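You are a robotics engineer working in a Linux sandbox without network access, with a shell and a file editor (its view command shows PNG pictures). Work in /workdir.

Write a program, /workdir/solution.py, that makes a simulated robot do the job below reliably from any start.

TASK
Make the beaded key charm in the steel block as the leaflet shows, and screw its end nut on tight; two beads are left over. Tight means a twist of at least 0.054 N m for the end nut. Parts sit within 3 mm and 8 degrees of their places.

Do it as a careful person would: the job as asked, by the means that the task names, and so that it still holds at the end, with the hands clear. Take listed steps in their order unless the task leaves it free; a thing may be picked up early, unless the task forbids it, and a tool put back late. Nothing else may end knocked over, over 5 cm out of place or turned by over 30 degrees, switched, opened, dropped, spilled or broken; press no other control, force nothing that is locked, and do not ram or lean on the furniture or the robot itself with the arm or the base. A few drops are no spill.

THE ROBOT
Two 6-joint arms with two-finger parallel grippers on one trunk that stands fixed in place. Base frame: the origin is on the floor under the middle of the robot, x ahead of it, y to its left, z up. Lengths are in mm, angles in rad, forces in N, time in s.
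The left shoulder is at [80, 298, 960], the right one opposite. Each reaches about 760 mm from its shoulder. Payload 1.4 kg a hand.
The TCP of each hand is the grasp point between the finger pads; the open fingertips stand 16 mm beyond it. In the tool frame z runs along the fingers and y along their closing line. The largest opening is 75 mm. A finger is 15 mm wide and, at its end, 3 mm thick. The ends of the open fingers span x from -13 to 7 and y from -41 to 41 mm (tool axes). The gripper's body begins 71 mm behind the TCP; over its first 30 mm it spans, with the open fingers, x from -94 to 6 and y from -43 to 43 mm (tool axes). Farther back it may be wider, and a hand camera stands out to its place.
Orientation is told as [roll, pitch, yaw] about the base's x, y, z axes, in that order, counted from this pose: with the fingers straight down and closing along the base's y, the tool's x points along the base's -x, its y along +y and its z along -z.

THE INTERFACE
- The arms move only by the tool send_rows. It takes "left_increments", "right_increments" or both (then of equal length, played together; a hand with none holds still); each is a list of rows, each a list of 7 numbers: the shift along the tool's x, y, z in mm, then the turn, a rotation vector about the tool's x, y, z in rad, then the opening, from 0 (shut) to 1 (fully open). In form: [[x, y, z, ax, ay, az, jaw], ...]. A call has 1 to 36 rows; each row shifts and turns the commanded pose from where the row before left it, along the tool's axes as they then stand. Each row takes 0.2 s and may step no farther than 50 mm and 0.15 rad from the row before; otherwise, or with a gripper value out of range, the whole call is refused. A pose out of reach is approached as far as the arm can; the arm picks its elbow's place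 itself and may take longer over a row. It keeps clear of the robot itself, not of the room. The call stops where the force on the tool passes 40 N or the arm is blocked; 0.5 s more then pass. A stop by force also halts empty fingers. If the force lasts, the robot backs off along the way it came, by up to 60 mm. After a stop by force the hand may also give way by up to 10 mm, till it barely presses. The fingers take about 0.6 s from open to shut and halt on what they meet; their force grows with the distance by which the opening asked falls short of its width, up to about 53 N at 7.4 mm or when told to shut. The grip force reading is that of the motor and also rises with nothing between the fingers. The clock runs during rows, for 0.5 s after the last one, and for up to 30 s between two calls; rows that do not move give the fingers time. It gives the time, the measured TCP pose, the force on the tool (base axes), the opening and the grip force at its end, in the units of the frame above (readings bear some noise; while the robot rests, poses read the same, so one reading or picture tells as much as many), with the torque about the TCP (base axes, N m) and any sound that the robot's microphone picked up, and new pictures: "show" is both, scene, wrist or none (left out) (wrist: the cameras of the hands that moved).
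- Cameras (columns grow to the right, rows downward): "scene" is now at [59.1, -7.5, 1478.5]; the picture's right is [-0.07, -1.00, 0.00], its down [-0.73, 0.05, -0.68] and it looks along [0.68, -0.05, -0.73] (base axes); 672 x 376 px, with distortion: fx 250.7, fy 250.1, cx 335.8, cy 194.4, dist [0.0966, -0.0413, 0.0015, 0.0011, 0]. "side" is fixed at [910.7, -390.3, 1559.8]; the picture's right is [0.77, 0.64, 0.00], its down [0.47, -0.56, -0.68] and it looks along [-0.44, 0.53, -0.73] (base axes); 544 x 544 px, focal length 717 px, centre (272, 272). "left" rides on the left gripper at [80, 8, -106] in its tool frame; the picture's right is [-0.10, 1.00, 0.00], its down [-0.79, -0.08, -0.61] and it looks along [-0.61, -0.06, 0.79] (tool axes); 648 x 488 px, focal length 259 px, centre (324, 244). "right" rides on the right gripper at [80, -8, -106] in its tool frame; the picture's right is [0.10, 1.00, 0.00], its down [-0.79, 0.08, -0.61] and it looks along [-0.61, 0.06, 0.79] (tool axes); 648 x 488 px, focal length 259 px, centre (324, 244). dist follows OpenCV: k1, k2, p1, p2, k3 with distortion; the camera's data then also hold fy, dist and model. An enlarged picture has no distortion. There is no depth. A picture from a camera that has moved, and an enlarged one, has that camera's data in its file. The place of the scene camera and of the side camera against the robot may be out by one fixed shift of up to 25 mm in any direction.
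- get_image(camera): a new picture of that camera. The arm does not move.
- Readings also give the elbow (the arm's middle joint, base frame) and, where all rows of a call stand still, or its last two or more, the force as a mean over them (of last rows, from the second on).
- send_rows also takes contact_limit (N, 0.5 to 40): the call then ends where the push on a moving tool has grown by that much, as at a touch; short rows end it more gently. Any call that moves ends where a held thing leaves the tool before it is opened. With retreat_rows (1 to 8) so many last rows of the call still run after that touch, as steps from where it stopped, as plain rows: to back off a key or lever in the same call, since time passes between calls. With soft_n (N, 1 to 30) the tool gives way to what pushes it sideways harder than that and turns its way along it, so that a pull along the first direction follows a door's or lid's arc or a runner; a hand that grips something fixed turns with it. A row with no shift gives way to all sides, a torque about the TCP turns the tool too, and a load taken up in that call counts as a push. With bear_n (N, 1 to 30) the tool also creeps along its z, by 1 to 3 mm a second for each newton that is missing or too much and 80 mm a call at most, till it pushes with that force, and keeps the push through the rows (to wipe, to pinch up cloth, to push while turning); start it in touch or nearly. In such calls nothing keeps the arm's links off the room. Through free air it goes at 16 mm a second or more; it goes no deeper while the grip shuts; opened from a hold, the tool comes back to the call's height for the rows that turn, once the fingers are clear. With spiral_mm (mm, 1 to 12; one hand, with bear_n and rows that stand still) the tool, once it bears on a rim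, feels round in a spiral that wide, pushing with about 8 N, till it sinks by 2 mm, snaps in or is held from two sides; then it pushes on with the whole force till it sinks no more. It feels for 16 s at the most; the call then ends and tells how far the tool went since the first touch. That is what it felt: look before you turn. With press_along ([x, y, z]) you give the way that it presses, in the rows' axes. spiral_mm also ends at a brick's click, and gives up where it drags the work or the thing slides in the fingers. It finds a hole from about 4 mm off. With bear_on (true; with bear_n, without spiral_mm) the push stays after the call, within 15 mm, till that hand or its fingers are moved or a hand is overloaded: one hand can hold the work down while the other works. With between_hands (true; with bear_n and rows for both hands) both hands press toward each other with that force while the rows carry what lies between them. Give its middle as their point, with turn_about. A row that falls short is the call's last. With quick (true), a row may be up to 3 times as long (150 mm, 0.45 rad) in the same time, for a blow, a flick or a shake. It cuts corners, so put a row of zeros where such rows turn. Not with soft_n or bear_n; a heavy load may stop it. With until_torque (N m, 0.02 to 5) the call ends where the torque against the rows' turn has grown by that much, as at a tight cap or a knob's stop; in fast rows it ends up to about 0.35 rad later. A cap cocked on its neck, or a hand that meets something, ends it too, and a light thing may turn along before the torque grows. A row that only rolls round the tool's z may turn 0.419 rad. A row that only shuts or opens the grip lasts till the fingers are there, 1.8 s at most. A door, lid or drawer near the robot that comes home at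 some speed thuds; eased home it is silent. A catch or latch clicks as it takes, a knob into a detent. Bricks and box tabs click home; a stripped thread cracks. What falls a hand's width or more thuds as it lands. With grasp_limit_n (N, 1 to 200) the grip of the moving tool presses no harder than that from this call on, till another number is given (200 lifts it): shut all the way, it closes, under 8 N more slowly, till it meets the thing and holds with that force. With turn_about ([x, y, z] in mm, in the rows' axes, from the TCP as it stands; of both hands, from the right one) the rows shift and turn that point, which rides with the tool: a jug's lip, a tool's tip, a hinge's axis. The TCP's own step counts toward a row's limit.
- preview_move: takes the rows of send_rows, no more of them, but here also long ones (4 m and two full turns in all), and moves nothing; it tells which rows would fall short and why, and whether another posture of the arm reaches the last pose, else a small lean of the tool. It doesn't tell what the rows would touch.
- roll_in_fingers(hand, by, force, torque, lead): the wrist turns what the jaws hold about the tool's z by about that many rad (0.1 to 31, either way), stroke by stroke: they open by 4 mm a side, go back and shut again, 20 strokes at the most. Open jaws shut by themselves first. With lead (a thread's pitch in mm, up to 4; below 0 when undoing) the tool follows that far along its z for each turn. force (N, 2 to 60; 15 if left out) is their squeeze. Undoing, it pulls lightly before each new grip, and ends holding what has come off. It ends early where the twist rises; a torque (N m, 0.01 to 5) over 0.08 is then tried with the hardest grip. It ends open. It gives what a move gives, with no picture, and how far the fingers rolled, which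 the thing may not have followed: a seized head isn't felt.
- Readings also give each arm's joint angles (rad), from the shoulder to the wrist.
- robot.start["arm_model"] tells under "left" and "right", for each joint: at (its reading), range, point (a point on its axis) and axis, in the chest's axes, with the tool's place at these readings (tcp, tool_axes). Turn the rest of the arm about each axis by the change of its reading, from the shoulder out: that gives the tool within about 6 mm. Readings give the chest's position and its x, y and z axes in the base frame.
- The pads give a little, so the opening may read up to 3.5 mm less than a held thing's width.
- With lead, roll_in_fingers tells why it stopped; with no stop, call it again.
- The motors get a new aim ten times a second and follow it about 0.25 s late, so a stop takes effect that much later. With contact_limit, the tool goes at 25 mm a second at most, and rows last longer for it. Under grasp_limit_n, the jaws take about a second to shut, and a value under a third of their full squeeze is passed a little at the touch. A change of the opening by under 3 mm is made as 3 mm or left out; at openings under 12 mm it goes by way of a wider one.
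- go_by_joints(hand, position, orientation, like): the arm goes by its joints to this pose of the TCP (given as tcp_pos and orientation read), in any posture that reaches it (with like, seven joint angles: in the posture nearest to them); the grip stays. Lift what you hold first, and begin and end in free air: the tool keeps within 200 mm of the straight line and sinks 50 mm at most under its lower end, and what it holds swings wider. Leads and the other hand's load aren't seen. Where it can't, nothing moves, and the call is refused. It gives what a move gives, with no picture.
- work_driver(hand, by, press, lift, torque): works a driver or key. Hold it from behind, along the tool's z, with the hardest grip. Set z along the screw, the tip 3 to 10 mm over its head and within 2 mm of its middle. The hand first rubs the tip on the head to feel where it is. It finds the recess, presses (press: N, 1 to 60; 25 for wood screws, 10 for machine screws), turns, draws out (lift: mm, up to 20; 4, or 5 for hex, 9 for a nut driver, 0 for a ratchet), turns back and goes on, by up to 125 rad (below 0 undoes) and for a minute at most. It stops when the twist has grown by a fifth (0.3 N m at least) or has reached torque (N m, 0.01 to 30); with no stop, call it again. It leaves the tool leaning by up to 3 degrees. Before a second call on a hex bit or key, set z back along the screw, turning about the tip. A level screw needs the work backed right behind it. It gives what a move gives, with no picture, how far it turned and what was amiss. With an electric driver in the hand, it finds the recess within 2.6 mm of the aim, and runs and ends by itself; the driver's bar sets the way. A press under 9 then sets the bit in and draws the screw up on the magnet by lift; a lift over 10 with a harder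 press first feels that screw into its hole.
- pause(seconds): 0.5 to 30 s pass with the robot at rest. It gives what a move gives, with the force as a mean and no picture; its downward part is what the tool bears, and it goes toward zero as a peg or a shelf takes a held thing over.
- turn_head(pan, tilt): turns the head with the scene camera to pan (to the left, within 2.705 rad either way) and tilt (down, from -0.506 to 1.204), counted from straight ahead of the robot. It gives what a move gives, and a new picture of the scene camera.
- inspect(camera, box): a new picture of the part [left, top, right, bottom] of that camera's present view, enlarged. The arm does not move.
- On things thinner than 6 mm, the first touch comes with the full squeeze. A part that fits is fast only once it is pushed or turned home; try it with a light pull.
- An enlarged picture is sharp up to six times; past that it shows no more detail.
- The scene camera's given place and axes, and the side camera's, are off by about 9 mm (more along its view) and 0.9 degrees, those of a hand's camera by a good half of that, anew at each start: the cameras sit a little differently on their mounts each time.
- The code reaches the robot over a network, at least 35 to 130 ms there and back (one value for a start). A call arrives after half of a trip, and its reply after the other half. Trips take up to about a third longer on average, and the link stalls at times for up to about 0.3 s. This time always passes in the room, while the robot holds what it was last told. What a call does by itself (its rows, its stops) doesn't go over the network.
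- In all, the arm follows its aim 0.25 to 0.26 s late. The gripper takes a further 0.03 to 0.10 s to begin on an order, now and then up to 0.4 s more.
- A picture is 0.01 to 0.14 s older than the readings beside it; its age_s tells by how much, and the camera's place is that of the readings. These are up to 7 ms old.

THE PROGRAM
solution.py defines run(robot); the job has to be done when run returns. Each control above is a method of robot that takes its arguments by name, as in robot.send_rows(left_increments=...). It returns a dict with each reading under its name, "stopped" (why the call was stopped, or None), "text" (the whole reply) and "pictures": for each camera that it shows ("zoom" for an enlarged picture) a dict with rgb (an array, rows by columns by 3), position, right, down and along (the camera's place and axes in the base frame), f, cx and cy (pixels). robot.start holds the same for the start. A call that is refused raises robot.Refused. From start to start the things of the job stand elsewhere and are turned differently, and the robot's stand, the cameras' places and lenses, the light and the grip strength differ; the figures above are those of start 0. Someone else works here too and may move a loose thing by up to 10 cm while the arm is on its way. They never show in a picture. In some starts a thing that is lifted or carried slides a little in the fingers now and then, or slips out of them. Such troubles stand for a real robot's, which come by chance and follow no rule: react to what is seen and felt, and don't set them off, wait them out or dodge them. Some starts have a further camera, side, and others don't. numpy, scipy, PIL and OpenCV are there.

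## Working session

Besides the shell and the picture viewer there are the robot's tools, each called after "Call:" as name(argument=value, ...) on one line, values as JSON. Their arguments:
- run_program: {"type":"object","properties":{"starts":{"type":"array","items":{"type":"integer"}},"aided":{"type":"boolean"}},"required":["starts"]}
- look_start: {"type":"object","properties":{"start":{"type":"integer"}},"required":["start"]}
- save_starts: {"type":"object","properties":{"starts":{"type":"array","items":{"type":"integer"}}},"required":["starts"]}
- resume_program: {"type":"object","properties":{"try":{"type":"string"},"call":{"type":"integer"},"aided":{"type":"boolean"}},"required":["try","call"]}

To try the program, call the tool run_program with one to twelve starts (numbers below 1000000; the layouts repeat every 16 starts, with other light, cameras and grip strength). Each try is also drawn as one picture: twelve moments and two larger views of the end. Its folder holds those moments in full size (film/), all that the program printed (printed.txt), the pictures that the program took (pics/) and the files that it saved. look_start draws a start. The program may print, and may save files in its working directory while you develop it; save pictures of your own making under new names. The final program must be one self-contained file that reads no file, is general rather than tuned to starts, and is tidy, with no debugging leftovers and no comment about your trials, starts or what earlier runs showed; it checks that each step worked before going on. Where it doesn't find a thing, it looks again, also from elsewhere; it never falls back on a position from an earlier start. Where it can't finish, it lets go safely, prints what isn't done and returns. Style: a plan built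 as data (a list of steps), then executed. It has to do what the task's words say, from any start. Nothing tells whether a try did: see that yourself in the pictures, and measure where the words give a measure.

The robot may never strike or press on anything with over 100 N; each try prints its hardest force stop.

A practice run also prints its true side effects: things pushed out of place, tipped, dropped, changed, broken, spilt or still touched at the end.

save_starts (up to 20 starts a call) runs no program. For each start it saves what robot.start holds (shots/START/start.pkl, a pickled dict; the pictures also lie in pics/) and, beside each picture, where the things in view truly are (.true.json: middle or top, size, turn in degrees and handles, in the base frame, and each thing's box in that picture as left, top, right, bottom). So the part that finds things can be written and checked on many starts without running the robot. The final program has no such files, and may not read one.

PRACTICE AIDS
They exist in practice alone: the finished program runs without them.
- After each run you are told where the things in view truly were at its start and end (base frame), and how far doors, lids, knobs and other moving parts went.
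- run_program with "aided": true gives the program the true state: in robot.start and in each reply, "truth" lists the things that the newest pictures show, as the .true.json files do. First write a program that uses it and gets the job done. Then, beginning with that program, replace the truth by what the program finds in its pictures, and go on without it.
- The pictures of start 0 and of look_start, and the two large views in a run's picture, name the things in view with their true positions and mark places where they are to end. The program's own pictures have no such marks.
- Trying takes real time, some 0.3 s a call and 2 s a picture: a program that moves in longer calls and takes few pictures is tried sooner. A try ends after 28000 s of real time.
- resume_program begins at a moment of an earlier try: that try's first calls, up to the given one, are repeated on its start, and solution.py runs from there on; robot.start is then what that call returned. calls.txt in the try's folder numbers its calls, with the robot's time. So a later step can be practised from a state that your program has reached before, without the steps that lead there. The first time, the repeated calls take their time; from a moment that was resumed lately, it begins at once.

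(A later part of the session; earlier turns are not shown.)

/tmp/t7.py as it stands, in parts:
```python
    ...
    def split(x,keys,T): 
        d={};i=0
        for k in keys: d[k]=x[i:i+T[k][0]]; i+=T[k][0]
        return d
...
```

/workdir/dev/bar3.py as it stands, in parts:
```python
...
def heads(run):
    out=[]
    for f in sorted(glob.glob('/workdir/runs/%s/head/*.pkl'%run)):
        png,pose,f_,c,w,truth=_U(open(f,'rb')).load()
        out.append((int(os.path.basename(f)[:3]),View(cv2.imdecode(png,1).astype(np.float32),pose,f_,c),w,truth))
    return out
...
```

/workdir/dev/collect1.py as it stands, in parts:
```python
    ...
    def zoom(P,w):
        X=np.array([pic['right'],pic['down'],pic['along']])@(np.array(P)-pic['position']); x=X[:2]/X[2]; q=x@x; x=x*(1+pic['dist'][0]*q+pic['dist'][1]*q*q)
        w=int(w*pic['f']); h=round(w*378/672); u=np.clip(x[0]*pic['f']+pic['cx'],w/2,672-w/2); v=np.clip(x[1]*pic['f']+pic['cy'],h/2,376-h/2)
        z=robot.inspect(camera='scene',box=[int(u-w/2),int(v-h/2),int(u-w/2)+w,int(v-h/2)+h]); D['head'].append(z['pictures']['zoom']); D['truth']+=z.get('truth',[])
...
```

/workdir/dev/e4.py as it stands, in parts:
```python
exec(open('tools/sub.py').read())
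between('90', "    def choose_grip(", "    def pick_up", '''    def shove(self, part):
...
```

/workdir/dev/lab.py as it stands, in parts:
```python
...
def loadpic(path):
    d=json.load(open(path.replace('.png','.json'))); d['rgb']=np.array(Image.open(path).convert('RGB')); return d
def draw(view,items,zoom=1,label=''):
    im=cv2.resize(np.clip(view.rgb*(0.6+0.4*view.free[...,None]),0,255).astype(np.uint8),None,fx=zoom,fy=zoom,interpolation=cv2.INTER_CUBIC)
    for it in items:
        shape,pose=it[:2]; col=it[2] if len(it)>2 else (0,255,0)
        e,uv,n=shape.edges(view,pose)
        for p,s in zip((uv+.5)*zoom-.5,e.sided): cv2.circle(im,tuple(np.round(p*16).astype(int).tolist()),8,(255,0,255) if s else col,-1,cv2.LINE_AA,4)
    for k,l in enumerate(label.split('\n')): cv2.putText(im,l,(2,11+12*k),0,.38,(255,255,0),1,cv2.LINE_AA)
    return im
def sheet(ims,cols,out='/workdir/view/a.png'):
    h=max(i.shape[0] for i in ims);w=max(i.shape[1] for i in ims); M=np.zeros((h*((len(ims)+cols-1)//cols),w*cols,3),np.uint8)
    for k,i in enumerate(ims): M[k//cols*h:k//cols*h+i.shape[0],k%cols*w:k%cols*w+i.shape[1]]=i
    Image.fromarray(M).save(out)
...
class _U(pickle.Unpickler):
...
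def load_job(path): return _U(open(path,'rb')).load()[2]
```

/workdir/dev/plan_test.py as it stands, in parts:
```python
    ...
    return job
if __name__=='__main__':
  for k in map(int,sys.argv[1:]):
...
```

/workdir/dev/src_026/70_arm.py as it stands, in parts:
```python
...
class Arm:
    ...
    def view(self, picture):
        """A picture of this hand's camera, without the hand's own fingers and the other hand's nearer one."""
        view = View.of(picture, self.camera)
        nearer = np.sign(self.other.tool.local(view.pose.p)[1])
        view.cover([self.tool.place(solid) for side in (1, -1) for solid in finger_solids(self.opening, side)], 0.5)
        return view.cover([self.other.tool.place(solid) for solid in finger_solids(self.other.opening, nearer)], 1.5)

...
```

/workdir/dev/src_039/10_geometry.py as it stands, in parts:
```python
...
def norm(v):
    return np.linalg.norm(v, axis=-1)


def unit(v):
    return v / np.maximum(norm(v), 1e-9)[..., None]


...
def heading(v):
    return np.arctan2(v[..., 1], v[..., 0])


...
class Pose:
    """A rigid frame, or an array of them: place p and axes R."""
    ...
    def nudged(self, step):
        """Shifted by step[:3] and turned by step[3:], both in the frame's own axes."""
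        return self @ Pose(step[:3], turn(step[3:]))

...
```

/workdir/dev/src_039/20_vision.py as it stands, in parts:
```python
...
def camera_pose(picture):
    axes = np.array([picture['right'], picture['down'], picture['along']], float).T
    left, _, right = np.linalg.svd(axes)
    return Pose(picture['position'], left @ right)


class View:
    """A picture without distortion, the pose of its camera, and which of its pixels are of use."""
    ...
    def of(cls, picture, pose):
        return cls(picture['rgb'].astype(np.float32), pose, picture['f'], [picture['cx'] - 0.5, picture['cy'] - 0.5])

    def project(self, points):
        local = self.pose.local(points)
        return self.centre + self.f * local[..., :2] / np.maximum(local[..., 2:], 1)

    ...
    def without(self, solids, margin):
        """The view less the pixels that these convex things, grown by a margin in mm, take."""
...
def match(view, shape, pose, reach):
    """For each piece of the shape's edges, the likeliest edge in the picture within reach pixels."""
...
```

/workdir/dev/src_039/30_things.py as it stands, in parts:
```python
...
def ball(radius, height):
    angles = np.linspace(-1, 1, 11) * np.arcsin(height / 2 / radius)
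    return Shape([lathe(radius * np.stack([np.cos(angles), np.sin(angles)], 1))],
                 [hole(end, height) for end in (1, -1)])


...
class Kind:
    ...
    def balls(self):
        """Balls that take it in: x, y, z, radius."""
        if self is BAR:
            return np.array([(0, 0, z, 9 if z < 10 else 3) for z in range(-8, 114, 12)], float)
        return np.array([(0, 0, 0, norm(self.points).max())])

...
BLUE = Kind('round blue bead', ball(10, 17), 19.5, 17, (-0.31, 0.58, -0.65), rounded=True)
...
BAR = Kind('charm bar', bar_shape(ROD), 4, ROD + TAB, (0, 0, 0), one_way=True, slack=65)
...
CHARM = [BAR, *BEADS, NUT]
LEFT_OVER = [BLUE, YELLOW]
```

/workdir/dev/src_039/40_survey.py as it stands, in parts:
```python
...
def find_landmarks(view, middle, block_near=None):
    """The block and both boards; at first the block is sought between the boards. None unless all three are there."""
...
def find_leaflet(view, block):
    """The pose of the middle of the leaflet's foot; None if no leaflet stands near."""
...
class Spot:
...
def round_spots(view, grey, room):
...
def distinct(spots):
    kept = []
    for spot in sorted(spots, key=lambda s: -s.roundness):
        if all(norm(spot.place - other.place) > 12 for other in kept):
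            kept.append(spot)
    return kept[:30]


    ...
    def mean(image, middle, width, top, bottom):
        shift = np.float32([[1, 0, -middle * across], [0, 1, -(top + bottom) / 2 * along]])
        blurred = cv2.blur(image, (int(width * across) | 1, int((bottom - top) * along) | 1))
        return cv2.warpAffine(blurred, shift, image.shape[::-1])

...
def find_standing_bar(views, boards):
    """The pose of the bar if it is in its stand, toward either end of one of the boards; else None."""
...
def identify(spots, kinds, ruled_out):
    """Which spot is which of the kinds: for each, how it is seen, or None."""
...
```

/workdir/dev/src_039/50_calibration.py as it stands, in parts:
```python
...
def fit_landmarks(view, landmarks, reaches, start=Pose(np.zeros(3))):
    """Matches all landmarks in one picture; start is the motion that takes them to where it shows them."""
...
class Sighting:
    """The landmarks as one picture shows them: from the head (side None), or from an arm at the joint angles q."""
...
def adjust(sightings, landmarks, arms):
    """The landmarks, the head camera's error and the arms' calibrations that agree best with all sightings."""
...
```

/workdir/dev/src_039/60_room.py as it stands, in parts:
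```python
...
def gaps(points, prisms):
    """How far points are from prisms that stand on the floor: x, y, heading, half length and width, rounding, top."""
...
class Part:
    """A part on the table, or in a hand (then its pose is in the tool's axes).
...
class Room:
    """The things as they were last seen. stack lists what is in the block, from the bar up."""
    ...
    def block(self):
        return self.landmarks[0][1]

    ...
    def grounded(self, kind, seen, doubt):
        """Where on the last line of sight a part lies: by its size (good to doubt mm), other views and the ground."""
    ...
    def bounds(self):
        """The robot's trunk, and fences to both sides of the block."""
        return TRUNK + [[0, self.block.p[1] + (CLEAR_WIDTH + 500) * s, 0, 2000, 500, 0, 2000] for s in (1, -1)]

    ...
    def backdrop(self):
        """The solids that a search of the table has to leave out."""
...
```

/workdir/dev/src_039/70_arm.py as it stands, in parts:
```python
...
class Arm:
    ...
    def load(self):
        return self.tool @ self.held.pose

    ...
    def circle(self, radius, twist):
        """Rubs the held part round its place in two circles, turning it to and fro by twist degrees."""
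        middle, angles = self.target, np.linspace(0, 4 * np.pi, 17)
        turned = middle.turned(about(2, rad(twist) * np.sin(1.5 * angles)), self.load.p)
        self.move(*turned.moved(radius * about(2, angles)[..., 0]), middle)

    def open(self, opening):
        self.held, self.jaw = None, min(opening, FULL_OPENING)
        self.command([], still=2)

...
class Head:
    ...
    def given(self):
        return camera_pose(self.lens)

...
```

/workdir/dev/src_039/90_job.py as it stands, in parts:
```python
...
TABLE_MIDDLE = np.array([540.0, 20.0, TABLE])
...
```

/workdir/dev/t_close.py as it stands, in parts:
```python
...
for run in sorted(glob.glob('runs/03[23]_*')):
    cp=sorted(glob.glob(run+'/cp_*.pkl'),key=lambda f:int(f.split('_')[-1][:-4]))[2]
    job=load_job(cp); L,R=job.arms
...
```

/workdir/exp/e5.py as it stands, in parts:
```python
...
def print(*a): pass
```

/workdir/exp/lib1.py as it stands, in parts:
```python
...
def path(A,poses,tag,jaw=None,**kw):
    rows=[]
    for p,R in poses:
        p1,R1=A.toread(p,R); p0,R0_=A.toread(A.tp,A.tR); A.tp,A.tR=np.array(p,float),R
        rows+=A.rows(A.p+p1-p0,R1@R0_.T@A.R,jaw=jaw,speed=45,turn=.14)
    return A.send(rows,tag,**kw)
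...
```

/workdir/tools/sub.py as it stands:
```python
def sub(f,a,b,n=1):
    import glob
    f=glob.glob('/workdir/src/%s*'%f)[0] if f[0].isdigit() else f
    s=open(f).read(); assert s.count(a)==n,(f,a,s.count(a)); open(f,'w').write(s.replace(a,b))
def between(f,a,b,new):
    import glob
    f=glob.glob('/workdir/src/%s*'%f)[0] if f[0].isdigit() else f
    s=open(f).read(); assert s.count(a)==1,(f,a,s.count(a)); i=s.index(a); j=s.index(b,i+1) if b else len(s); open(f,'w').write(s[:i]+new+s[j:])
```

```bash
cd /workdir && grep -h "survey\|block" runs/040_start317/log.txt | grep -v "<\|STEP\|CHECK" | cut -c1-420 | head -6; echo; grep -h "survey\|block" runs/040_start320/log.txt | grep -v "<\|STEP\|CHECK" | cut -c1-420 | head -8; ls runs/040_start317/*.pkl runs/040_start320/head | head -50 | tr '\n' ' '
```

```text
  24    51   block [460.7 116.7 740. ] leaflet [620.   76.1 740. ] [ 0.2  0.5  0.1  2.2 -1.  -1.1] [0.  0.1 0.6 0.2 0.5 4. ]
  31    51   survey [('charm', 477, -24, 762, 0), ('brass', 395, -154, 745, 0), ('birch', 457, 311, 755, 0), ('teal ', 385, 7, 754, 0), ('white', 438, 220, 750, 28), ('red b', 532, 416, 748, 0), ('walnu', 402, 396, 748, 90), ('brass', 518, 329, 751, 0), ('end n', 512, -143, 748, 90), ('blue ', 490, 247, 755, 0), ('yello', 411, -66, 753, 0)] strays []
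 192   239   survey [('white', 438, 220, 750, 28), ('red b', 532, 416, 748, 0), ('walnu', 402, 396, 748, 90), ('brass', 478, -31, 754, 62), ('end n', 512, -144, 748, 90), ('blue ', 490, 247, 755, 0), ('yello', 409, -68, 753, 0)] strays []
 319   368   survey [('walnu', 444, 429, 748, 90), ('brass', 478, -31, 755, 62), ('end n', 512, -144, 748, 90), ('blue ', 490, 247, 755, 0), ('yello', 409, -68, 754, 0)] strays []
 359   417   survey [('brass', 478, -31, 754, 62), ('end n', 512, -144, 749, 23), ('blue ', 490, 247, 755, 0), ('yello', 409, -68, 753, 0)] strays []
 366   417   survey [('brass', 478, -31, 754, 62), ('end n', 512, -144, 748, 90), ('blue ', 490, 247, 755, 0), ('yello', 409, -68, 753, 0)] strays []

  24    52   block [498.4  74.  740. ] leaflet [721.1  62.6 740. ] [-0.7  0.4  1.8  2.4  2.2 -3.4] [-0.1  0.5  0.7  3.   0.6  0.7]
  31    52   survey [('charm', 515, -67, 762, 0), ('brass', 549, 244, 747, 33), ('birch', 410, 265, 755, 0), ('teal ', 445, -74, 755, 0), ('white', 471, 178, 758, 50), ('walnu', 432, 298, 757, 17), ('brass', 490, -180, 751, 0), ('end n', 521, -24, 748, 90), ('blue ', 511, 202, 755, 0), ('yello', 448, -109, 753, 0)] strays [[567.1 337.5 748. ]]
 125   168   survey [('birch', 412, 265, 755, 0), ('teal ', 445, -74, 755, 0), ('white', 472, 177, 751, 0), ('walnu', 434, 298, 757, 15), ('brass', 547, 244, 746, 15), ('end n', 511, -24, 749, 49), ('blue ', 512, 202, 755, 0), ('yello', 448, -110, 753, 0)] strays [[565.9 337.2 748. ]]
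 195   238   survey [('teal ', 445, -75, 754, 0), ('white', 471, 177, 752, 0), ('walnu', 434, 298, 757, 15), ('brass', 546, 243, 746, 12), ('end n', 511, -24, 749, 49), ('blue ', 512, 202, 755, 0), ('yello', 448, -110, 753, 0)] strays [[565.9 337.2 748. ]]
 284   349   survey [('walnu', 434, 298, 757, 15), ('brass', 550, 246, 748, 76), ('end n', 511, -24, 749, 49), ('blue ', 512, 202, 754, 0), ('yello', 448, -110, 753, 0)] strays [[565.9 337.2 748. ]]
 331   404   survey [('walnu', 731, 452, 750, 63), ('brass', 755, 442, 748, 33), ('end n', 510, -23, 748, 90), ('blue ', 511, 202, 754, 0), ('yello', 448, -110, 753, 0)] strays [[565.9 337.2 748. ]
 338   404   survey [('walnu', 434, 298, 757, 14), ('brass', 546, 243, 746, 14), ('end n', 511, -24, 749, 49), ('blue ', 512, 202, 755, 0), ('yello', 448, -110, 753, 0)] strays [[565.9 337.2 748. ]]
 361   436   survey [('walnu', 433, 298, 757, 16), ('brass', 754, 442, 748, 33), ('end n', 512, -24, 749, 36), ('blue ', 511, 202, 754, 0), ('yello', 448, -110, 753, 0)] strays [[565.9 337.2 748. ]
runs/040_start317/cp_0.pkl runs/040_start317/cp_103.pkl runs/040_start317/cp_116.pkl runs/040_start317/cp_141.pkl runs/040_start317/cp_153.pkl runs/040_start317/cp_192.pkl runs/040_start317/cp_223.pkl runs/040_start317/cp_234.pkl runs/040_start317/cp_24.pkl runs/040_start317/cp_262.pkl runs/040_start317/cp_276.pkl runs/040_start317/cp_298.pkl runs/040_start317/cp_31.pkl runs/040_start317/cp_319.pkl runs/040_start317/cp_330.pkl runs/040_start317/cp_350.pkl runs/040_start317/cp_359.pkl runs/040_start317/cp_366.pkl runs/040_start317/cp_373.pkl runs/040_start317/cp_380.pkl runs/040_start317/cp_387.pkl runs/040_start317/cp_394.pkl runs/040_start317/cp_401.pkl runs/040_start317/cp_408.pkl runs/040_start317/cp_415.pkl runs/040_start317/cp_422.pkl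 runs/040_start317/cp_429.pkl runs/040_start317/cp_43.pkl runs/040_start317/cp_64.pkl runs/040_start317/cp_75.pkl runs/040_start317/moves.pkl  runs/040_start320/head: 004.pkl 005.pkl 006.pkl 007.pkl 008.pkl 009.pkl 010.pkl 025.pkl 026.pkl 027.pkl 028.pkl 029.pkl 030.pkl 031.pkl 119.pkl 120.pkl 121.pkl 
```

```bash
cd /workdir && cat > /tmp/a.py <<'E'
exec(open('dev/lab.py').read())
def head(run,c):
    png,pose,f,cen,w,truth=_U(open('runs/%s/head/%03d.pkl'%(run,c),'rb')).load()
    return View(cv2.imdecode(png,1).astype(np.float32),pose,f,cen),truth
job=load_job('runs/040_start320/cp_31.pkl')
print(job.head.error[:3],np.degrees(job.head.error[3:]))
for s,p in job.room.landmarks: print(p.p,np.degrees(heading(p.R[:,0])))
for a in job.arms: print(a.calibration.errors[6:9],np.degrees(a.calibration.errors[9:11]))
ims=[]
for c in (25,26,27,29):
    v,t=head('040_start320',c)
    ims.append(draw(v,job.room.landmarks+[(p.kind.shape,p.pose) for p in job.room.parts],1,str(c)))
sheet(ims,2)
E
python /tmp/a.py
```

```text
[13.91 10.9  10.08] [-0.64 -0.65 -0.43]
[498.36  73.96 740.  ] 89.9839470281147
[ 477.88 -107.12  740.  ] 90.05504285219644
[469.57 251.35 740.  ] 95.13283513340534
[2.55 2.34 3.05] [ 0.46 -0.58]
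[0.75 3.9  2.62] [-0.3  -0.41]
```

View /workdir/view/a.png

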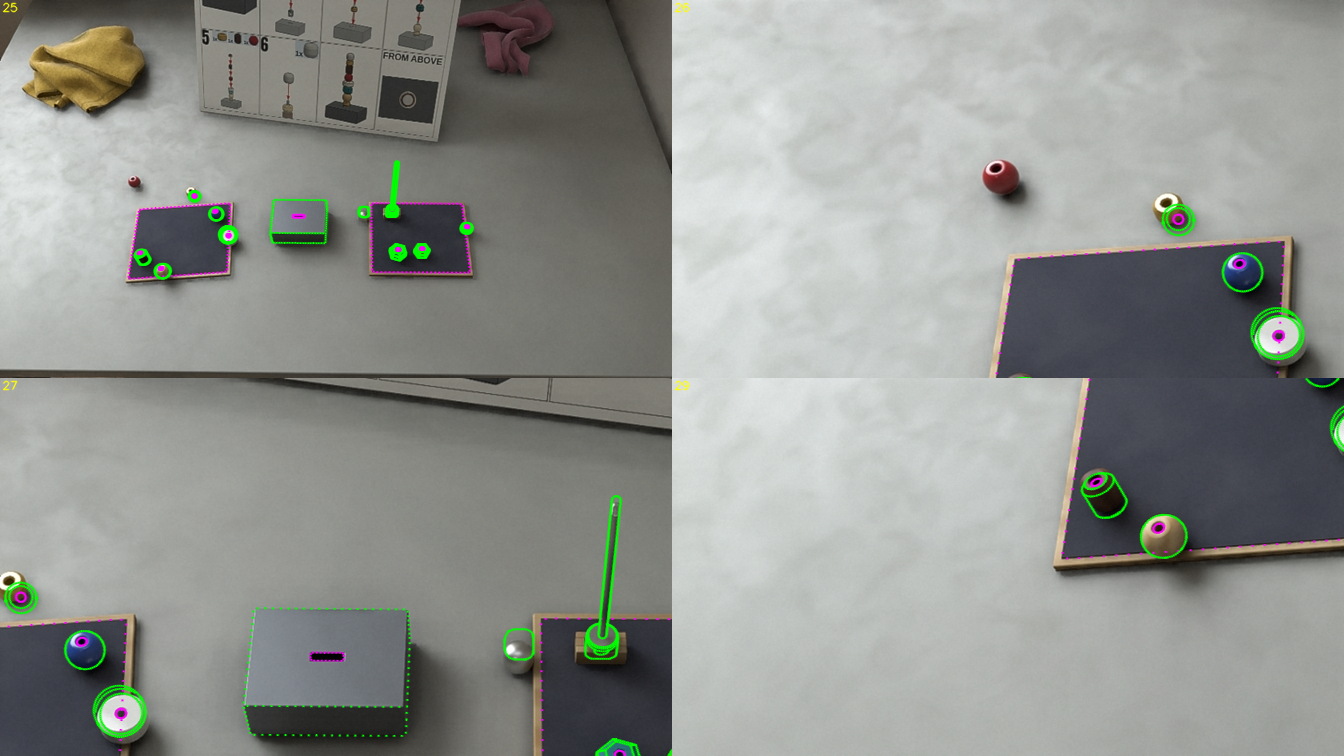

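```bash
cd /workdir && cat > /tmp/a.py <<'E'
exec(open('dev/lab.py').read())
def head(run,c):
    png,pose,f,cen,w,truth=_U(open('runs/%s/head/%03d.pkl'%(run,c),'rb')).load()
    return View(cv2.imdecode(png,1).astype(np.float32),pose,f,cen),truth
ims=[]
for run,cp,cs in (('040_start320',31,(25,26,27)),('040_start317',192,(186,188,189))):
    job=load_job('runs/%s/cp_%d.pkl'%(run,cp)); room=job.room; print(room.stand.p)
    grey=room.grey([head(run,cs[0])[0]])
    for c in cs[1:]:
        v,t=head(run,c); v=v.without(room.backdrop(),2)
        im=draw(v,[],1,str(c))
        for s in round_spots(v,grey,room):
            print(c,s.place,'%.2f'%s.roundness,s.colour)
            u=v.project(s.place); cv2.circle(im,tuple(u.astype(int).tolist()),3,(0,255,0),-1); cv2.putText(im,'%.2f'%s.roundness,tuple((u+8).astype(int).tolist()),0,.4,(0,255,0))
        ims.append(im)
sheet(ims,2)
E
python /tmp/a.py; ls runs | grep -c .; ls -d runs/*/head | wc -l; nproc; free -g | head -2; df -h /workdir | tail -1
```

```text
[514.84 -67.08 762.  ]
26 [567.1  337.53 748.  ] 0.25 [ 0.35 -0.03 -1.04]
26 [548.42 244.08 748.  ] 0.24 [ 0.14 -0.36 -0.69]
26 [521.68 184.97 754.  ] 0.08 [-0.02  0.15 -0.65]
26 [511.74 203.69 754.  ] 0.25 [-0.27  0.55 -0.84]
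26 [501.07 195.74 754.  ] 0.15 [-0.12  0.28 -1.53]
26 [469.08 182.33 754.  ] 0.36 [-0.    0.02  0.46]
26 [457.23 165.36 748.  ] 0.08 [ 0.04 -0.06 -0.8 ]
27 [548.78 244.47 748.  ] 0.24 [ 0.13 -0.39 -0.71]
27 [522.05 184.85 754.  ] 0.07 [-0.02  0.15 -0.65]
27 [522.84 -68.4  754.  ] 0.13 [ 0.02 -0.01 -0.28]
27 [519.23 -42.37 754.  ] 0.08 [-0.01  0.13 -0.79]
27 [518.23 -59.   754.  ] 0.13 [ 0.1  -0.15 -0.23]
27 [511.41 202.83 754.  ] 0.24 [-0.26  0.54 -0.85]
27 [514.09 -22.88 748.  ] 0.32 [ 0.   -0.02 -0.24]
27 [498.89 192.13 754.  ] 0.15 [-0.01  0.2  -1.44]
27 [468.98 182.85 754.  ] 0.39 [-0.    0.02  0.46]
27 [470.53 104.12 748.  ] 0.13 [-0.01  0.01 -0.92]
27 [469.24  42.93 748.  ] 0.12 [ 0.01 -0.01 -1.16]
27 [458.85 166.49 748.  ] 0.09 [ 0.02 -0.05 -0.84]
[477.41 -24.21 762.  ]
188 [491.94 247.59 754.  ] 0.30 [-0.3   0.57 -0.72]
188 [477.38 -17.75 754.  ] 0.23 [ 0.16 -0.25 -0.03]
188 [477.42 -33.29 754.  ] 0.22 [ 0.15 -0.25 -0.03]
188 [440.19 220.81 748.  ] 0.37 [-0.02  0.03  0.29]
188 [432.21 147.12 748.  ] 0.13 [-0.02  0.02 -0.83]
188 [431.76  84.6  748.  ] 0.15 [ 0.    0.02 -0.91]
189 [ 514.82 -145.68  748.  ] 0.37 [-0.04  0.03  0.1 ]
189 [483.14  -3.01 754.  ] 0.07 [-0.01  0.13 -0.78]
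189 [477.57 -17.57 754.  ] 0.23 [ 0.16 -0.24 -0.03]
189 [477.51 -33.14 754.  ] 0.22 [ 0.15 -0.25 -0.03]
128
55
2
               total        used        free      shared  buff/cache   available
Mem:               3           0           3           0           0           3
/dev/vda        252G   29G   54G  35% /
```

View /workdir/view/a.png

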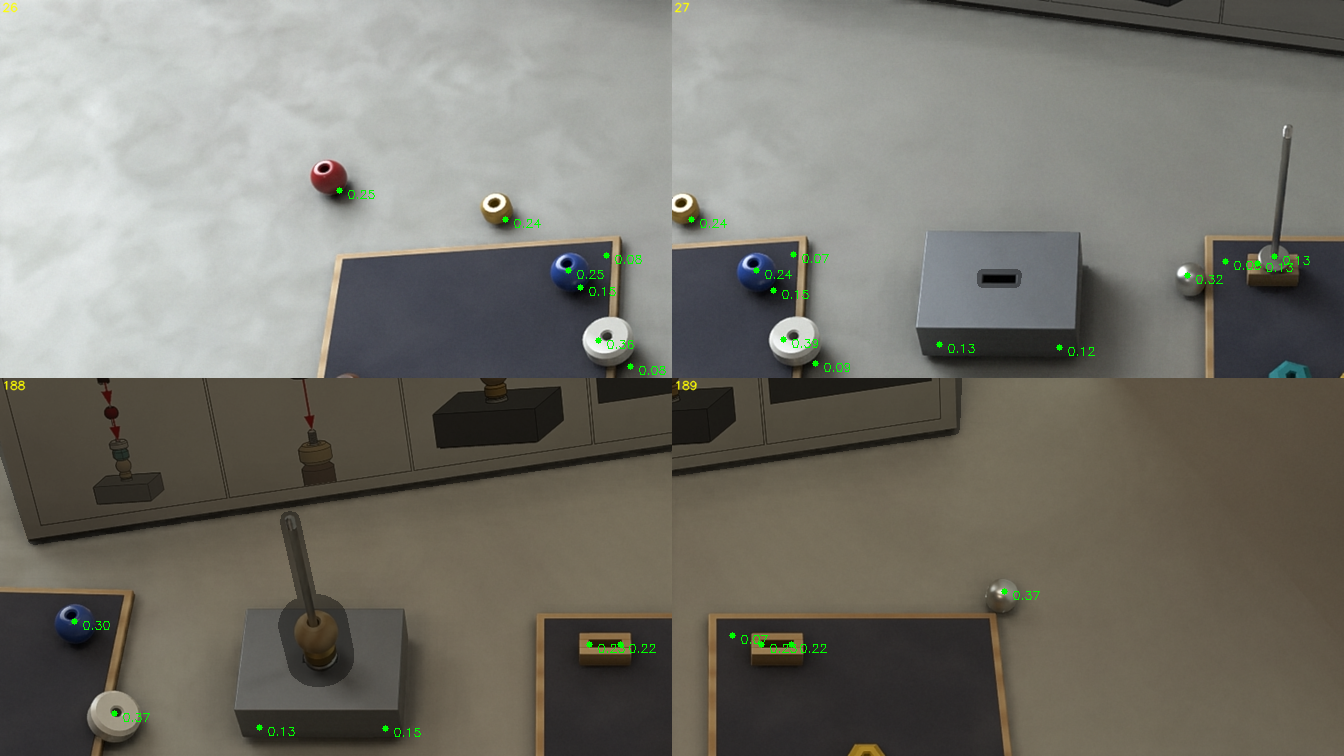

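```bash
cd /workdir
cat src/*.py > solution.py
python - <<'E'
import pickle,glob,os,re
T=pickle.load(open('dev/truth.pkl','rb')); print(type(T),len(T)); 
for k in range(16): print(k,len(T[k]),[t['name'][:9] for t in T[k]])
print(T[0][1])
for d in sorted(glob.glob('runs/0[234]*')):
    z=sorted(os.path.basename(f)[:3] for f in glob.glob(d+'/pics/*zoom.png'))
    print(d[5:],len(z),z[:1],os.path.isdir(d+'/head'),end=' | ')
E
```

```text
<class 'dict'> 16
0 14 ['charm bar', 'brass spa', 'round bir', 'teal face', 'white dis', 'round red', 'walnut ba', 'brass spa', 'end nut', 'bead boar', 'round blu', 'slotted s', 'yellow fa', 'bar board']
1 10 ['charm bar', 'brass spa', 'round bir', 'teal face', 'white dis', 'round red', 'walnut ba', 'brass spa', 'end nut', 'yellow fa']
2 14 ['charm bar', 'brass spa', 'round bir', 'teal face', 'white dis', 'round red', 'walnut ba', 'brass spa', 'end nut', 'bead boar', 'round blu', 'slotted s', 'yellow fa', 'bar board']
3 15 ['charm bar', 'brass spa', 'round bir', 'teal face', 'white dis', 'round red', 'walnut ba', 'brass spa', 'end nut', 'yellow fa', 'bar board', 'slotted s', 'round blu', 'bead boar', 'leaflet']
4 12 ['charm bar', 'brass spa', 'round bir', 'teal face', 'white dis', 'round red', 'walnut ba', 'brass spa', 'end nut', 'yellow fa', 'bar board', 'bead boar']
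5 12 ['charm bar', 'brass spa', 'round bir', 'teal face', 'white dis', 'round red', 'walnut ba', 'brass spa', 'end nut', 'yellow fa', 'bead boar', 'bar board']
6 14 ['charm bar', 'brass spa', 'round bir', 'teal face', 'white dis', 'round red', 'walnut ba', 'brass spa', 'end nut', 'bead boar', 'round blu', 'slotted s', 'yellow fa', 'bar board']
7 14 ['charm bar', 'brass spa', 'round bir', 'teal face', 'white dis', 'round red', 'walnut ba', 'brass spa', 'end nut', 'yellow fa', 'bar board', 'slotted s', 'round blu', 'bead boar']
8 14 ['charm bar', 'brass spa', 'round bir', 'teal face', 'white dis', 'round red', 'walnut ba', 'brass spa', 'end nut', 'bead boar', 'round blu', 'yellow fa', 'bar board', 'slotted s']
9 14 ['charm bar', 'brass spa', 'round bir', 'teal face', 'white dis', 'round red', 'walnut ba', 'brass spa', 'end nut', 'bead boar', 'round blu', 'yellow fa', 'slotted s', 'bar board']
10 14 ['charm bar', 'brass spa', 'round bir', 'teal face', 'white dis', 'round red', 'walnut ba', 'brass spa', 'end nut', 'bead boar', 'round blu', 'slotted s', 'yellow fa', 'bar board']
11 13 ['charm bar', 'brass spa', 'round bir', 'teal face', 'white dis', 'round red', 'walnut ba', 'brass spa', 'end nut', 'bead boar', 'round blu', 'slotted s', 'yellow fa']
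12 12 ['charm bar', 'brass spa', 'round bir', 'teal face', 'white dis', 'round red', 'walnut ba', 'brass spa', 'end nut', 'yellow fa', 'bar board', 'bead boar']
13 15 ['charm bar', 'brass spa', 'round bir', 'teal face', 'white dis', 'round red', 'walnut ba', 'brass spa', 'end nut', 'bead boar', 'round blu', 'slotted s', 'yellow fa', 'leaflet', 'bar board']
14 11 ['charm bar', 'brass spa', 'round bir', 'teal face', 'white dis', 'round red', 'walnut ba', 'brass spa', 'end nut', 'yellow fa', 'bead boar']
15 15 ['charm bar', 'brass spa', 'round bir', 'teal face', 'white dis', 'round red', 'walnut ba', 'brass spa', 'end nut', 'bead boar', 'round blu', 'slotted s', 'yellow fa', 'bar board', 'leaflet']
{'name': 'brass spacer bead', 'centre': [572.0, 245.0, 745.0], 'size': [16.0, 15.0, 10.0], 'yaw': -70.0, 'tilt': 0, 'foot_top_z': [740.0, 750.0]}
020_start3 7 ['004'] False | 021_start11 7 ['004'] False | 021_start12 7 ['004'] False | 021_start5 7 ['004'] False | 021_start6 7 ['004'] False | 022_start0 56 ['004'] False | 023_start0 42 ['004'] False | 024_start0 102 ['004'] False | 025_start12 145 ['004'] False | 025_start2 71 ['004'] False | 025_start3 71 ['003'] False | 026_start12 144 ['004'] False | 026_start2 197 ['004'] False | 026_start3 178 ['003'] False | 026_start5 167 ['004'] False | 027_start18 108 ['004'] False | 027_start19 108 ['005'] False | 027_start22 107 ['004'] False | 027_start31 108 ['004'] False | 028_start33 49 ['004'] True | 028_start36 47 ['005'] True | 028_start39 154 ['002'] True | 028_start42 153 ['004'] True | 029_start49 127 ['004'] True | 029_start52 177 ['005'] True | 029_start55 151 ['004'] True | 029_start56 150 ['005'] True | 029_start58 181 ['005'] True | 029_start59 239 ['004'] True | 029_start61 118 ['004'] True | 029_start62 356 ['004'] True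 | 030_start61 7 ['004'] True | 031_start49 225 ['004'] True | 031_start52 137 ['004'] True | 031_start58 210 ['004'] True | 031_start61 187 ['004'] True | 031_start62 153 ['004'] True | 031_start75 127 ['004'] True | 032_start80 101 ['004'] True | 032_start81 101 ['004'] True | 032_start82 120 ['004'] True | 032_start83 117 ['004'] True | 032_start84 129 ['004'] True | 032_start85 106 ['004'] True | 032_start86 119 ['004'] True | 032_start87 150 ['004'] True | 032_start88 103 ['004'] True | 032_start89 117 ['004'] True | 032_start90 99 ['004'] True | 032_start91 112 ['004'] True | 033_start49 316 ['004'] True | 033_start52 31 ['004'] True | 033_start62 191 ['004'] True | 033_start75 379 ['004'] True | 033_start92 291 ['004'] True | 033_start93 167 ['004'] True | 033_start94 170 ['004'] True | 033_start95 173 ['004'] True | 034_start92 4 ['599'] False | 035_start92 11 ['585'] False | 036_start52 52 ['116'] True | 037_start75 35 ['576'] True | 038_start204 143 ['004'] True | 038_start205 101 ['004'] True | 038_start206 110 ['004'] True | 038_start207 110 ['004'] True | 038_start208 105 ['004'] True | 038_start209 122 ['004'] True | 038_start210 120 ['004'] True | 038_start211 100 ['004'] True | 038_start212 118 ['004'] True | 038_start213 103 ['004'] True | 038_start214 115 ['004'] True | 038_start215 101 ['004'] True | 039_start312 103 ['005'] False | 039_start313 142 ['004'] False | 039_start314 114 ['004'] False | 039_start315 105 ['004'] False | 039_start316 105 ['004'] False | 039_start317 163 ['004'] False | 039_start318 116 ['004'] False | 039_start319 105 ['004'] False | 039_start320 382 ['004'] False | 039_start321 130 ['004'] False | 039_start322 114 ['004'] False | 039_start323 108 ['004'] False | 040_start317 181 ['004'] True | 040_start320 404 ['004'] True |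 
```

```bash
cd /workdir && mkdir -p dev/bench && cat > dev/mkbench.py <<'E'
# builds dev/bench/*.pkl : (room, overview, tiles, kinds, truth[(name, place in my frame)])
exec(open('dev/lab.py').read())
import re
T0=pickle.load(open('dev/truth.pkl','rb'))
class _P(pickle.Pickler):
    def persistent_id(s,o):
        if isinstance(o,Kind): return ('kind',o.name)
        if isinstance(o,Shape):
            for n in ('BLOCK','BOARD'):
                if globals()[n] is o: return ('shape',n)
        if isinstance(o,type) and o.__name__ in ('Pose','Room','Part'): return ('class',o.__name__)
def pack(v): return (cv2.imencode('.png',v.rgb.astype(np.uint8))[1],v.pose,v.f,v.centre)
def first(d):
    k=int(d.split('start')[1]); out='dev/bench/first_%d.pkl'%k
    if os.path.exists(out): return
    fs=sorted(glob.glob(d+'/pics/*zoom.png'))[:7]
    if len(fs)<7 or int(os.path.basename(fs[0])[:3])>9: return
    hp=[loadpic(f) for f in fs]; given=camera_pose(hp[0]); v=View.of(hp[0],given)
    L=find_landmarks(v,TABLE_MIDDLE)
    if not L: print(d,'NO LANDMARKS'); return
    S=[Sighting(None,None,given,[l[2] for l in L])]
    lm,head,_,_=adjust(S,[l[:2] for l in L],{})
    for p in hp[1:]: S.append(Sighting(None,None,given,fit_landmarks(View.of(p,given.nudged(head)),lm,(5,3,2))[0]))
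    lm,head,_,_=adjust(S,lm,{})
    V=[View.of(p,given.nudged(head)) for p in hp]; room=Room(lm); room.leaflet=find_leaflet(V[0],room.block)
    pose=find_standing_bar(V[1:],[b for _,b in lm[1:]])
    if pose is None: print(d,'NO BAR'); return
    room.stand=pose; room.parts=[Part(BAR,pose)]
    T=T0[k%16]; bar=np.array(T[0]['centre'])
    blk=np.array([round((bar[0]-15)/50-.24)*50+12,0,0.]); 
    B=[t for t in T if t['name'].startswith('slotted')]
    off=(room.block.p-B[0]['centre'] if B else pose.p-bar)*[1,1,0]
    truth=[(t['name'],np.array(t['centre'])+off) for t in T if t['name'] in _KINDS and t['name']!=BAR.name]
    _P(open(out,'wb')).dump((room,[pack(v) for v in V],CHARM[1:]+LEFT_OVER,truth)); print(out,off,room.leaflet is not None,flush=True)
def mid(d):
    log=open(d+'/log.txt').read().split('\n'); cps=sorted(int(f.split('_')[-1][:-4]) for f in glob.glob(d+'/cp_*.pkl')); n=0; seen=set()
    heads=sorted(int(os.path.basename(f)[:-4]) for f in glob.glob(d+'/head/*.pkl'))
    for l in log:
        m=re.match(r'\s*(\d+)\s+\d+\s+survey',l)
        if not m or int(m[1])<40: continue
        c=int(m[1]); cp=[x for x in cps if x>=c][:1] or cps[-1:]
        H=[(h,_U(open(d+'/head/%03d.pkl'%h,'rb')).load()) for h in heads if c-26<h<=c]
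        wide=[i for i,(h,x) in enumerate(H) if x[4]>1]
        if not wide: continue
        H=[x for h,x in H[wide[-1]:] if x[4]>.35]
        if len(H)<7 or not H[0][5]: continue
        try: job=load_job(d+'/cp_%d.pkl'%cp[0])
        except Exception as e: print(d,e); return
        room=job.room; T={}
        if cp[0]!=c and len(H)<8: continue
        for x in H:
            for t in x[5]: T[t['name'],tuple(np.round(np.array(t['centre'])/6))]=t
        B=[t for t in T.values() if t['name'].startswith('slotted')]
        if not B: continue
        off=(room.block.p-B[0]['centre'])*[1,1,0]
        truth=[(t['name'],np.array(t['centre'])+off) for t in T.values() if t['name'] in _KINDS and t['name']!=BAR.name and t['centre'][2]<790 and norm((np.array(t['centre'])-B[0]['centre'])[:2])>6]
        key=(len(H),tuple(sorted((a,tuple(np.round(p/10))) for a,p in truth)))
        if key in seen: continue
        seen.add(key)
        room.parts=[p for p in room.parts if p.kind is BAR]
        kinds=[k for k in CHARM[len(room.stack)+any(a.held for a in job.arms):]+LEFT_OVER if k is not BAR]
        out='dev/bench/mid_%s_%d.pkl'%(d[5:].replace('start',''),c)
        _P(open(out,'wb')).dump((room,[x[:4] for x in H],kinds,truth)); print(out,len(H),len(kinds),len(truth),flush=True)
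for d in sorted(glob.glob(sys.argv[2] if len(sys.argv)>2 else 'runs/0[2-9]*_start*')):
    if sys.argv[1]=='first': first(d)
    elif os.path.isdir(d+'/head') and os.path.exists(d+'/log.txt'): mid(d)
E
(OMP_NUM_THREADS=1 python dev/mkbench.py first > /tmp/first.txt 2>&1 &) ; OMP_NUM_THREADS=1 python dev/mkbench.py mid > /tmp/mid.txt 2>&1; sleep 120; wc -l /tmp/first.txt /tmp/mid.txt; grep -v "^dev" /tmp/first.txt /tmp/mid.txt | head; awk '{printf "%s%s,%s %s | ", substr($1,17),$2,$3,$NF}' /tmp/first.txt | head -c 3000
```

```text
  59 /tmp/first.txt
  17 /tmp/mid.txt
  76 total
3.pkl[26.46,2.98 True | 11.pkl[,12.43 True | 12.pkl[,9.92 True | 5.pkl[,8.72 True | 6.pkl[,6.77 True | 0.pkl[11.08,4.36 True | 2.pkl[,18.06 True | 18.pkl[10.49,29.31 True | 19.pkl[,0.15 True | 22.pkl[11.92,4.51 True | 31.pkl[25.59,20.23 True | 33.pkl[19.34,-3.68 True | 36.pkl[,6.23 True | 39.pkl[,3.35 True | 42.pkl[16.7,6.41 True | 49.pkl[,14.18 True | 52.pkl[13.73,7.69 True | 55.pkl[12.35,7.16 True | 56.pkl[-7.65,-7.26 True | 58.pkl[-13.32,3.49 True | 59.pkl[10.,-5.35 True | 61.pkl[,1.94 True | 62.pkl[22.39,0.7 True | 75.pkl[,2.11 True | 80.pkl[,-5.11 True | 81.pkl[16.15,-5.58 True | 82.pkl[-10.76,3.04 True | 83.pkl[14.44,15.16 True | 84.pkl[19.95,-3.37 True | 85.pkl[,3.35 True | 86.pkl[,7.11 True | 87.pkl[-8.06,-0.46 True | 88.pkl[,5.2 True | 89.pkl[-0.56,11.28 True | 90.pkl[,-1.12 True | 91.pkl[10.67,-7.27 True | 92.pkl[17.32,3.44 True | 93.pkl[-4.2,3.98 True | 94.pkl[13.14,-1.3 True | 95.pkl[,8.04 True | 204.pkl[,-2.16 True | 205.pkl[,6.74 True | 206.pkl[,5.15 True | 207.pkl[,5.92 True | 208.pkl[,-5.67 True | 209.pkl[,4.41 True | 210.pkl[-3.01,13.55 True | 211.pkl[-10.97,3.06 True | 212.pkl[,6.49 True | 213.pkl[18.61,9.27 True | 214.pkl[11.61,-8.82 True | 215.pkl[-3.66,-4.37 True | 312.pkl[,2.24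 True | 313.pkl[,12.32 True | 314.pkl[-10.44,-11.36 True | 315.pkl[-10.23,15.93 True | 316.pkl[,0.56 True | 317.pkl[23.77,-3.13 True | 318.pkl[-2.14,-9.02 True | 
```

```bash
cd /workdir && sleep 20; ls dev/bench | wc -l; cat /tmp/mid.txt | cut -c11- | tr '\n' ';'; cat > dev/bench.py <<'E'
# python dev/bench.py <module with find(room,looks,kinds)> <glob> [k n]
exec(open('dev/lab.py').read())
def load_case(f):
    room,V,kinds,truth=_U(open(f,'rb')).load()
    V=[View(cv2.imdecode(p,1).astype(np.float32),pose,ff,c) for p,pose,ff,c in V]
    grey=room.grey(V[:1]); return room,[(v,grey) for v in V[1:]],kinds,truth
def align(parts,truth):
    A,B=[],[]
    for p in parts:
        c=[t for n,t in truth if n==p.kind.name]
        if c:
            t=min(c,key=lambda t:norm(t-p.pose.p))
            if norm((t-p.pose.p)[:2])<16: A.append(t[:2]);B.append(p.pose.p[:2])
    if len(A)<5: return truth
    A,B=np.array(A),np.array(B); w=np.ones(len(A)); m=A.mean(0)
    def M(P): d=P-m; o=np.ones(len(P)); z=0*o; return np.stack([np.c_[o,z,-d[:,1],d[:,0]],np.c_[z,o,d[:,0],d[:,1]]],1)
    for _ in range(8):
        x=np.linalg.lstsq((M(A)*w[:,None,None]).reshape(-1,4),((B-A)*w[:,None]).ravel(),rcond=None)[0]; w=1/np.sqrt(1+norm(M(A)@x-(B-A))**2)
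    return [(n,t+np.r_[(M(t[None,:2])@x)[0],0]) for n,t in truth]
def judge(parts,kinds,truth):
    truth=align(parts,truth); notes=[]
    for kind in dict.fromkeys(kinds):
        T=[t for n,t in truth if n==kind.name]; P=[p for p in parts if p.kind is kind]; short=kind.name.replace('round ','')[:5]
        if len(P)<min(len(T),kinds.count(kind)): notes.append('MISSING '+short)
        for p in P:
            d=min([norm((t-p.pose.p)[:2]) for t in T],default=-1)
            if d>10: notes.append('WRONG %s %s'%(short,p.pose.p.round()))
            elif d>3.5: notes.append('off %s %.0f'%(short,d))
            elif d<0 and kind is not BLUE: notes.append('extra %s %s'%(short,p.pose.p.round()))
    return notes
if __name__=='__main__' and sys.argv[0].endswith('bench.py'):
    exec(open(sys.argv[1]).read()); fs=sorted(glob.glob('dev/bench/%s.pkl'%sys.argv[2])); k,n=map(int,sys.argv[3:5]) if len(sys.argv)>3 else (0,1); t0=time.process_time()
    for f in fs[k::n]:
        room,looks,kinds,truth=load_case(f); parts,strays=find(room,looks,kinds); notes=judge(parts,kinds,truth)
        if notes or len(strays): print(f[10:-4],notes,'strays %d'%len(strays)*bool(len(strays)),flush=True)
    print('cases',len(fs[k::n]),'cpu each %.1f'%((time.process_time()-t0)/len(fs[k::n])))
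E
cat > dev/find_old.py <<'E'
def find(room,looks,kinds):
    spots = distinct([spot for view, grey in looks for spot in round_spots(view.without(room.backdrop(), 2), grey, room) if gaps(spot.place, room.bounds()) > 45])
    taken = [ball[:3] for part in room.parts for ball in part.balls()]+[room.stand.p]
    spots = [s for s in spots if all(norm(np.cross(p - s.place, unit(s.place - s.view.pose.p))) > 9 for p in taken)]
    parts=[Part(kind, room.grounded(kind, seen, 30)) for kind, seen in zip(kinds, identify(spots, kinds, [])) if seen]
    return parts,[s.place for s in spots if s.roundness > 0.25 and all(norm(s.place - part.pose.p) > 16 for part in parts)]
E
cat > tools/bench.sh <<'E'
#!/bin/bash
cd /workdir; export OMP_NUM_THREADS=1 OPENBLAS_NUM_THREADS=1
python dev/bench.py $1 "${2:-*}" 0 2 > /tmp/b0.txt 2>&1 & python dev/bench.py $1 "${2:-*}" 1 2 > /tmp/b1.txt 2>&1; wait; cat /tmp/b0.txt /tmp/b1.txt
E
chmod +x tools/bench.sh; time tools/bench.sh dev/find_old.py
```

```text
81
mid_029_49_57.pkl 7 10 9;mid_029_49_70.pkl 7 10 9;mid_029_55_59.pkl 7 10 9;mid_029_59_303.pkl 7 6 5;mid_029_59_429.pkl 7 5 4;mid_029_59_531.pkl 7 3 2;mid_029_61_57.pkl 7 10 10;mid_029_62_517.pkl 7 4 4;mid_031_61_446.pkl 7 3 3;mid_032_84_269.pkl 7 4 4;mid_033_62_442.pkl 7 4 3;mid_033_92_114.pkl 7 10 10;mid_033_95_206.pkl 7 7 6;mid_033_95_429.pkl 7 3 2;mid_040_317_192.pkl 7 7 7;mid_040_320_195.pkl 7 8 8;mid_040_320_284.pkl 7 6 6;first_214 ['off end n 6'] 
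first_22 ['off end n 5'] 
first_6 ['off end n 6'] 
first_62 ['off walnu 5'] 
first_80 ['off end n 6'] 
first_92 ['off walnu 4'] 
Traceback (most recent call last):
  File "/workdir/dev/bench.py", line 34, in <module>
    room,looks,kinds,truth=load_case(f); parts,strays=find(room,looks,kinds); notes=judge(parts,kinds,truth)
                                                      ~~~~^^^^^^^^^^^^^^^^^^
  File "<string>", line 3, in find
AttributeError: 'numpy.ndarray' object has no attribute 'p'
first_213 ['off walnu 4'] 
first_314 ['WRONG red b [505. 298. 749.]'] 
first_320 ['off brass 9', 'MISSING red b'] 
first_322 ['off walnu 5'] 
first_85 ['off walnu 4'] 
first_89 ['off end n 6'] 
Traceback (most recent call last):
  File "/workdir/dev/bench.py", line 34, in <module>
    room,looks,kinds,truth=load_case(f); parts,strays=find(room,looks,kinds); notes=judge(parts,kinds,truth)
                                                      ~~~~^^^^^^^^^^^^^^^^^^
  File "<string>", line 3, in find
AttributeError: 'numpy.ndarray' object has no attribute 'p'
real	2m33.711s
user	4m52.421s
sys	0m9.146s
```

```bash
cd /workdir && ls runs/040_start320/head | sed -n 30,62p | tr '\n' ' '; python - <<'E'
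exec(open('tools/sub.py').read())
sub('dev/bench.py',"    grey=room.grey(V[:1]);","    if isinstance(room.stand,np.ndarray): room.stand=Pose(np.r_[room.stand[:2],762],min((p for _,p in room.landmarks[1:]),key=lambda p:norm(p.p-room.stand)).R)\n    grey=room.grey(V[:1]);")
E
grep -c survey runs/03[1-7]*/log.txt | tr '\n' ' '
```

```text
279.pkl 280.pkl 281.pkl 282.pkl 283.pkl 284.pkl 309.pkl 310.pkl 311.pkl 312.pkl 313.pkl 314.pkl 315.pkl 316.pkl 317.pkl 318.pkl 319.pkl 320.pkl 321.pkl 322.pkl 323.pkl 324.pkl 325.pkl 332.pkl 333.pkl 334.pkl 335.pkl 336.pkl 337.pkl 338.pkl 339.pkl 340.pkl 341.pkl runs/031_start49/log.txt:35 runs/031_start52/log.txt:27 runs/031_start58/log.txt:24 runs/031_start61/log.txt:18 runs/031_start62/log.txt:25 runs/031_start75/log.txt:23 runs/032_start80/log.txt:1 runs/032_start81/log.txt:1 runs/032_start82/log.txt:4 runs/032_start83/log.txt:4 runs/032_start84/log.txt:7 runs/032_start85/log.txt:1 runs/032_start86/log.txt:4 runs/032_start87/log.txt:10 runs/032_start88/log.txt:1 runs/032_start89/log.txt:4 runs/032_start90/log.txt:1 runs/032_start91/log.txt:1 runs/033_start49/log.txt:58 runs/033_start52/log.txt:3 runs/033_start62/log.txt:15 runs/033_start75/log.txt:78 runs/033_start92/log.txt:43 runs/033_start93/log.txt:12 runs/033_start94/log.txt:14 runs/033_start95/log.txt:21 runs/034_start92/log.txt:0 runs/035_start92/log.txt:0 runs/036_start52/log.txt:4 runs/037_start75/log.txt:6 
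```

```bash
cd /workdir && python - <<'E'
import pickle
T=pickle.load(open('dev/truth.pkl','rb'))
for k in (4,5,6,7): print(k,T[k][0]['centre'],[t['centre'] for t in T[k] if 'slot' in t['name']])
exec(open('tools/sub.py').read())
sub('dev/mkbench.py',"""        B=[t for t in T.values() if t['name'].startswith('slotted')]
        if not B: continue
""","""        B=[dict(centre=np.r_[BLOCKS[int(d.split('start')[1])%16],754])]
""")
sub('dev/mkbench.py',"def pack(v)","BLOCKS={0:(512,68),1:(562,-32),2:(562,18),3:(462,-32),4:(562,68),5:(512,-32),6:(512,118),7:(512,18),8:(462,68),9:(512,18),10:(462,18),11:(562,118),12:(512,68),13:(462,118),14:(562,18),15:(462,-32)}\ndef pack(v)")
E
for r in 032_start84 032_start85 032_start86 032_start87; do grep -m1 " block \[" runs/$r/log.txt | cut -c1-60; done
```

```text
4 [477.0, -122.0, 810.0] []
5 [527.0, -72.0, 810.0] []
6 [541.0, -113.0, 810.0] [[512.0, 18.0, 754.0]]
7 [527.0, -172.0, 810.0] [[512.0, -32.0, 754.0]]
  24    57   block [468.9  22.  740. ] leaflet [647.7  -3.4 
  24    55   block [510.8  74.2 740. ] leaflet [628.8  53.1 
  24    54   block [523.4  13.1 740. ] leaflet [701.8  62.  
  24    51   block [511.6 -26.5 740. ] leaflet [662.2 -63.8 
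```

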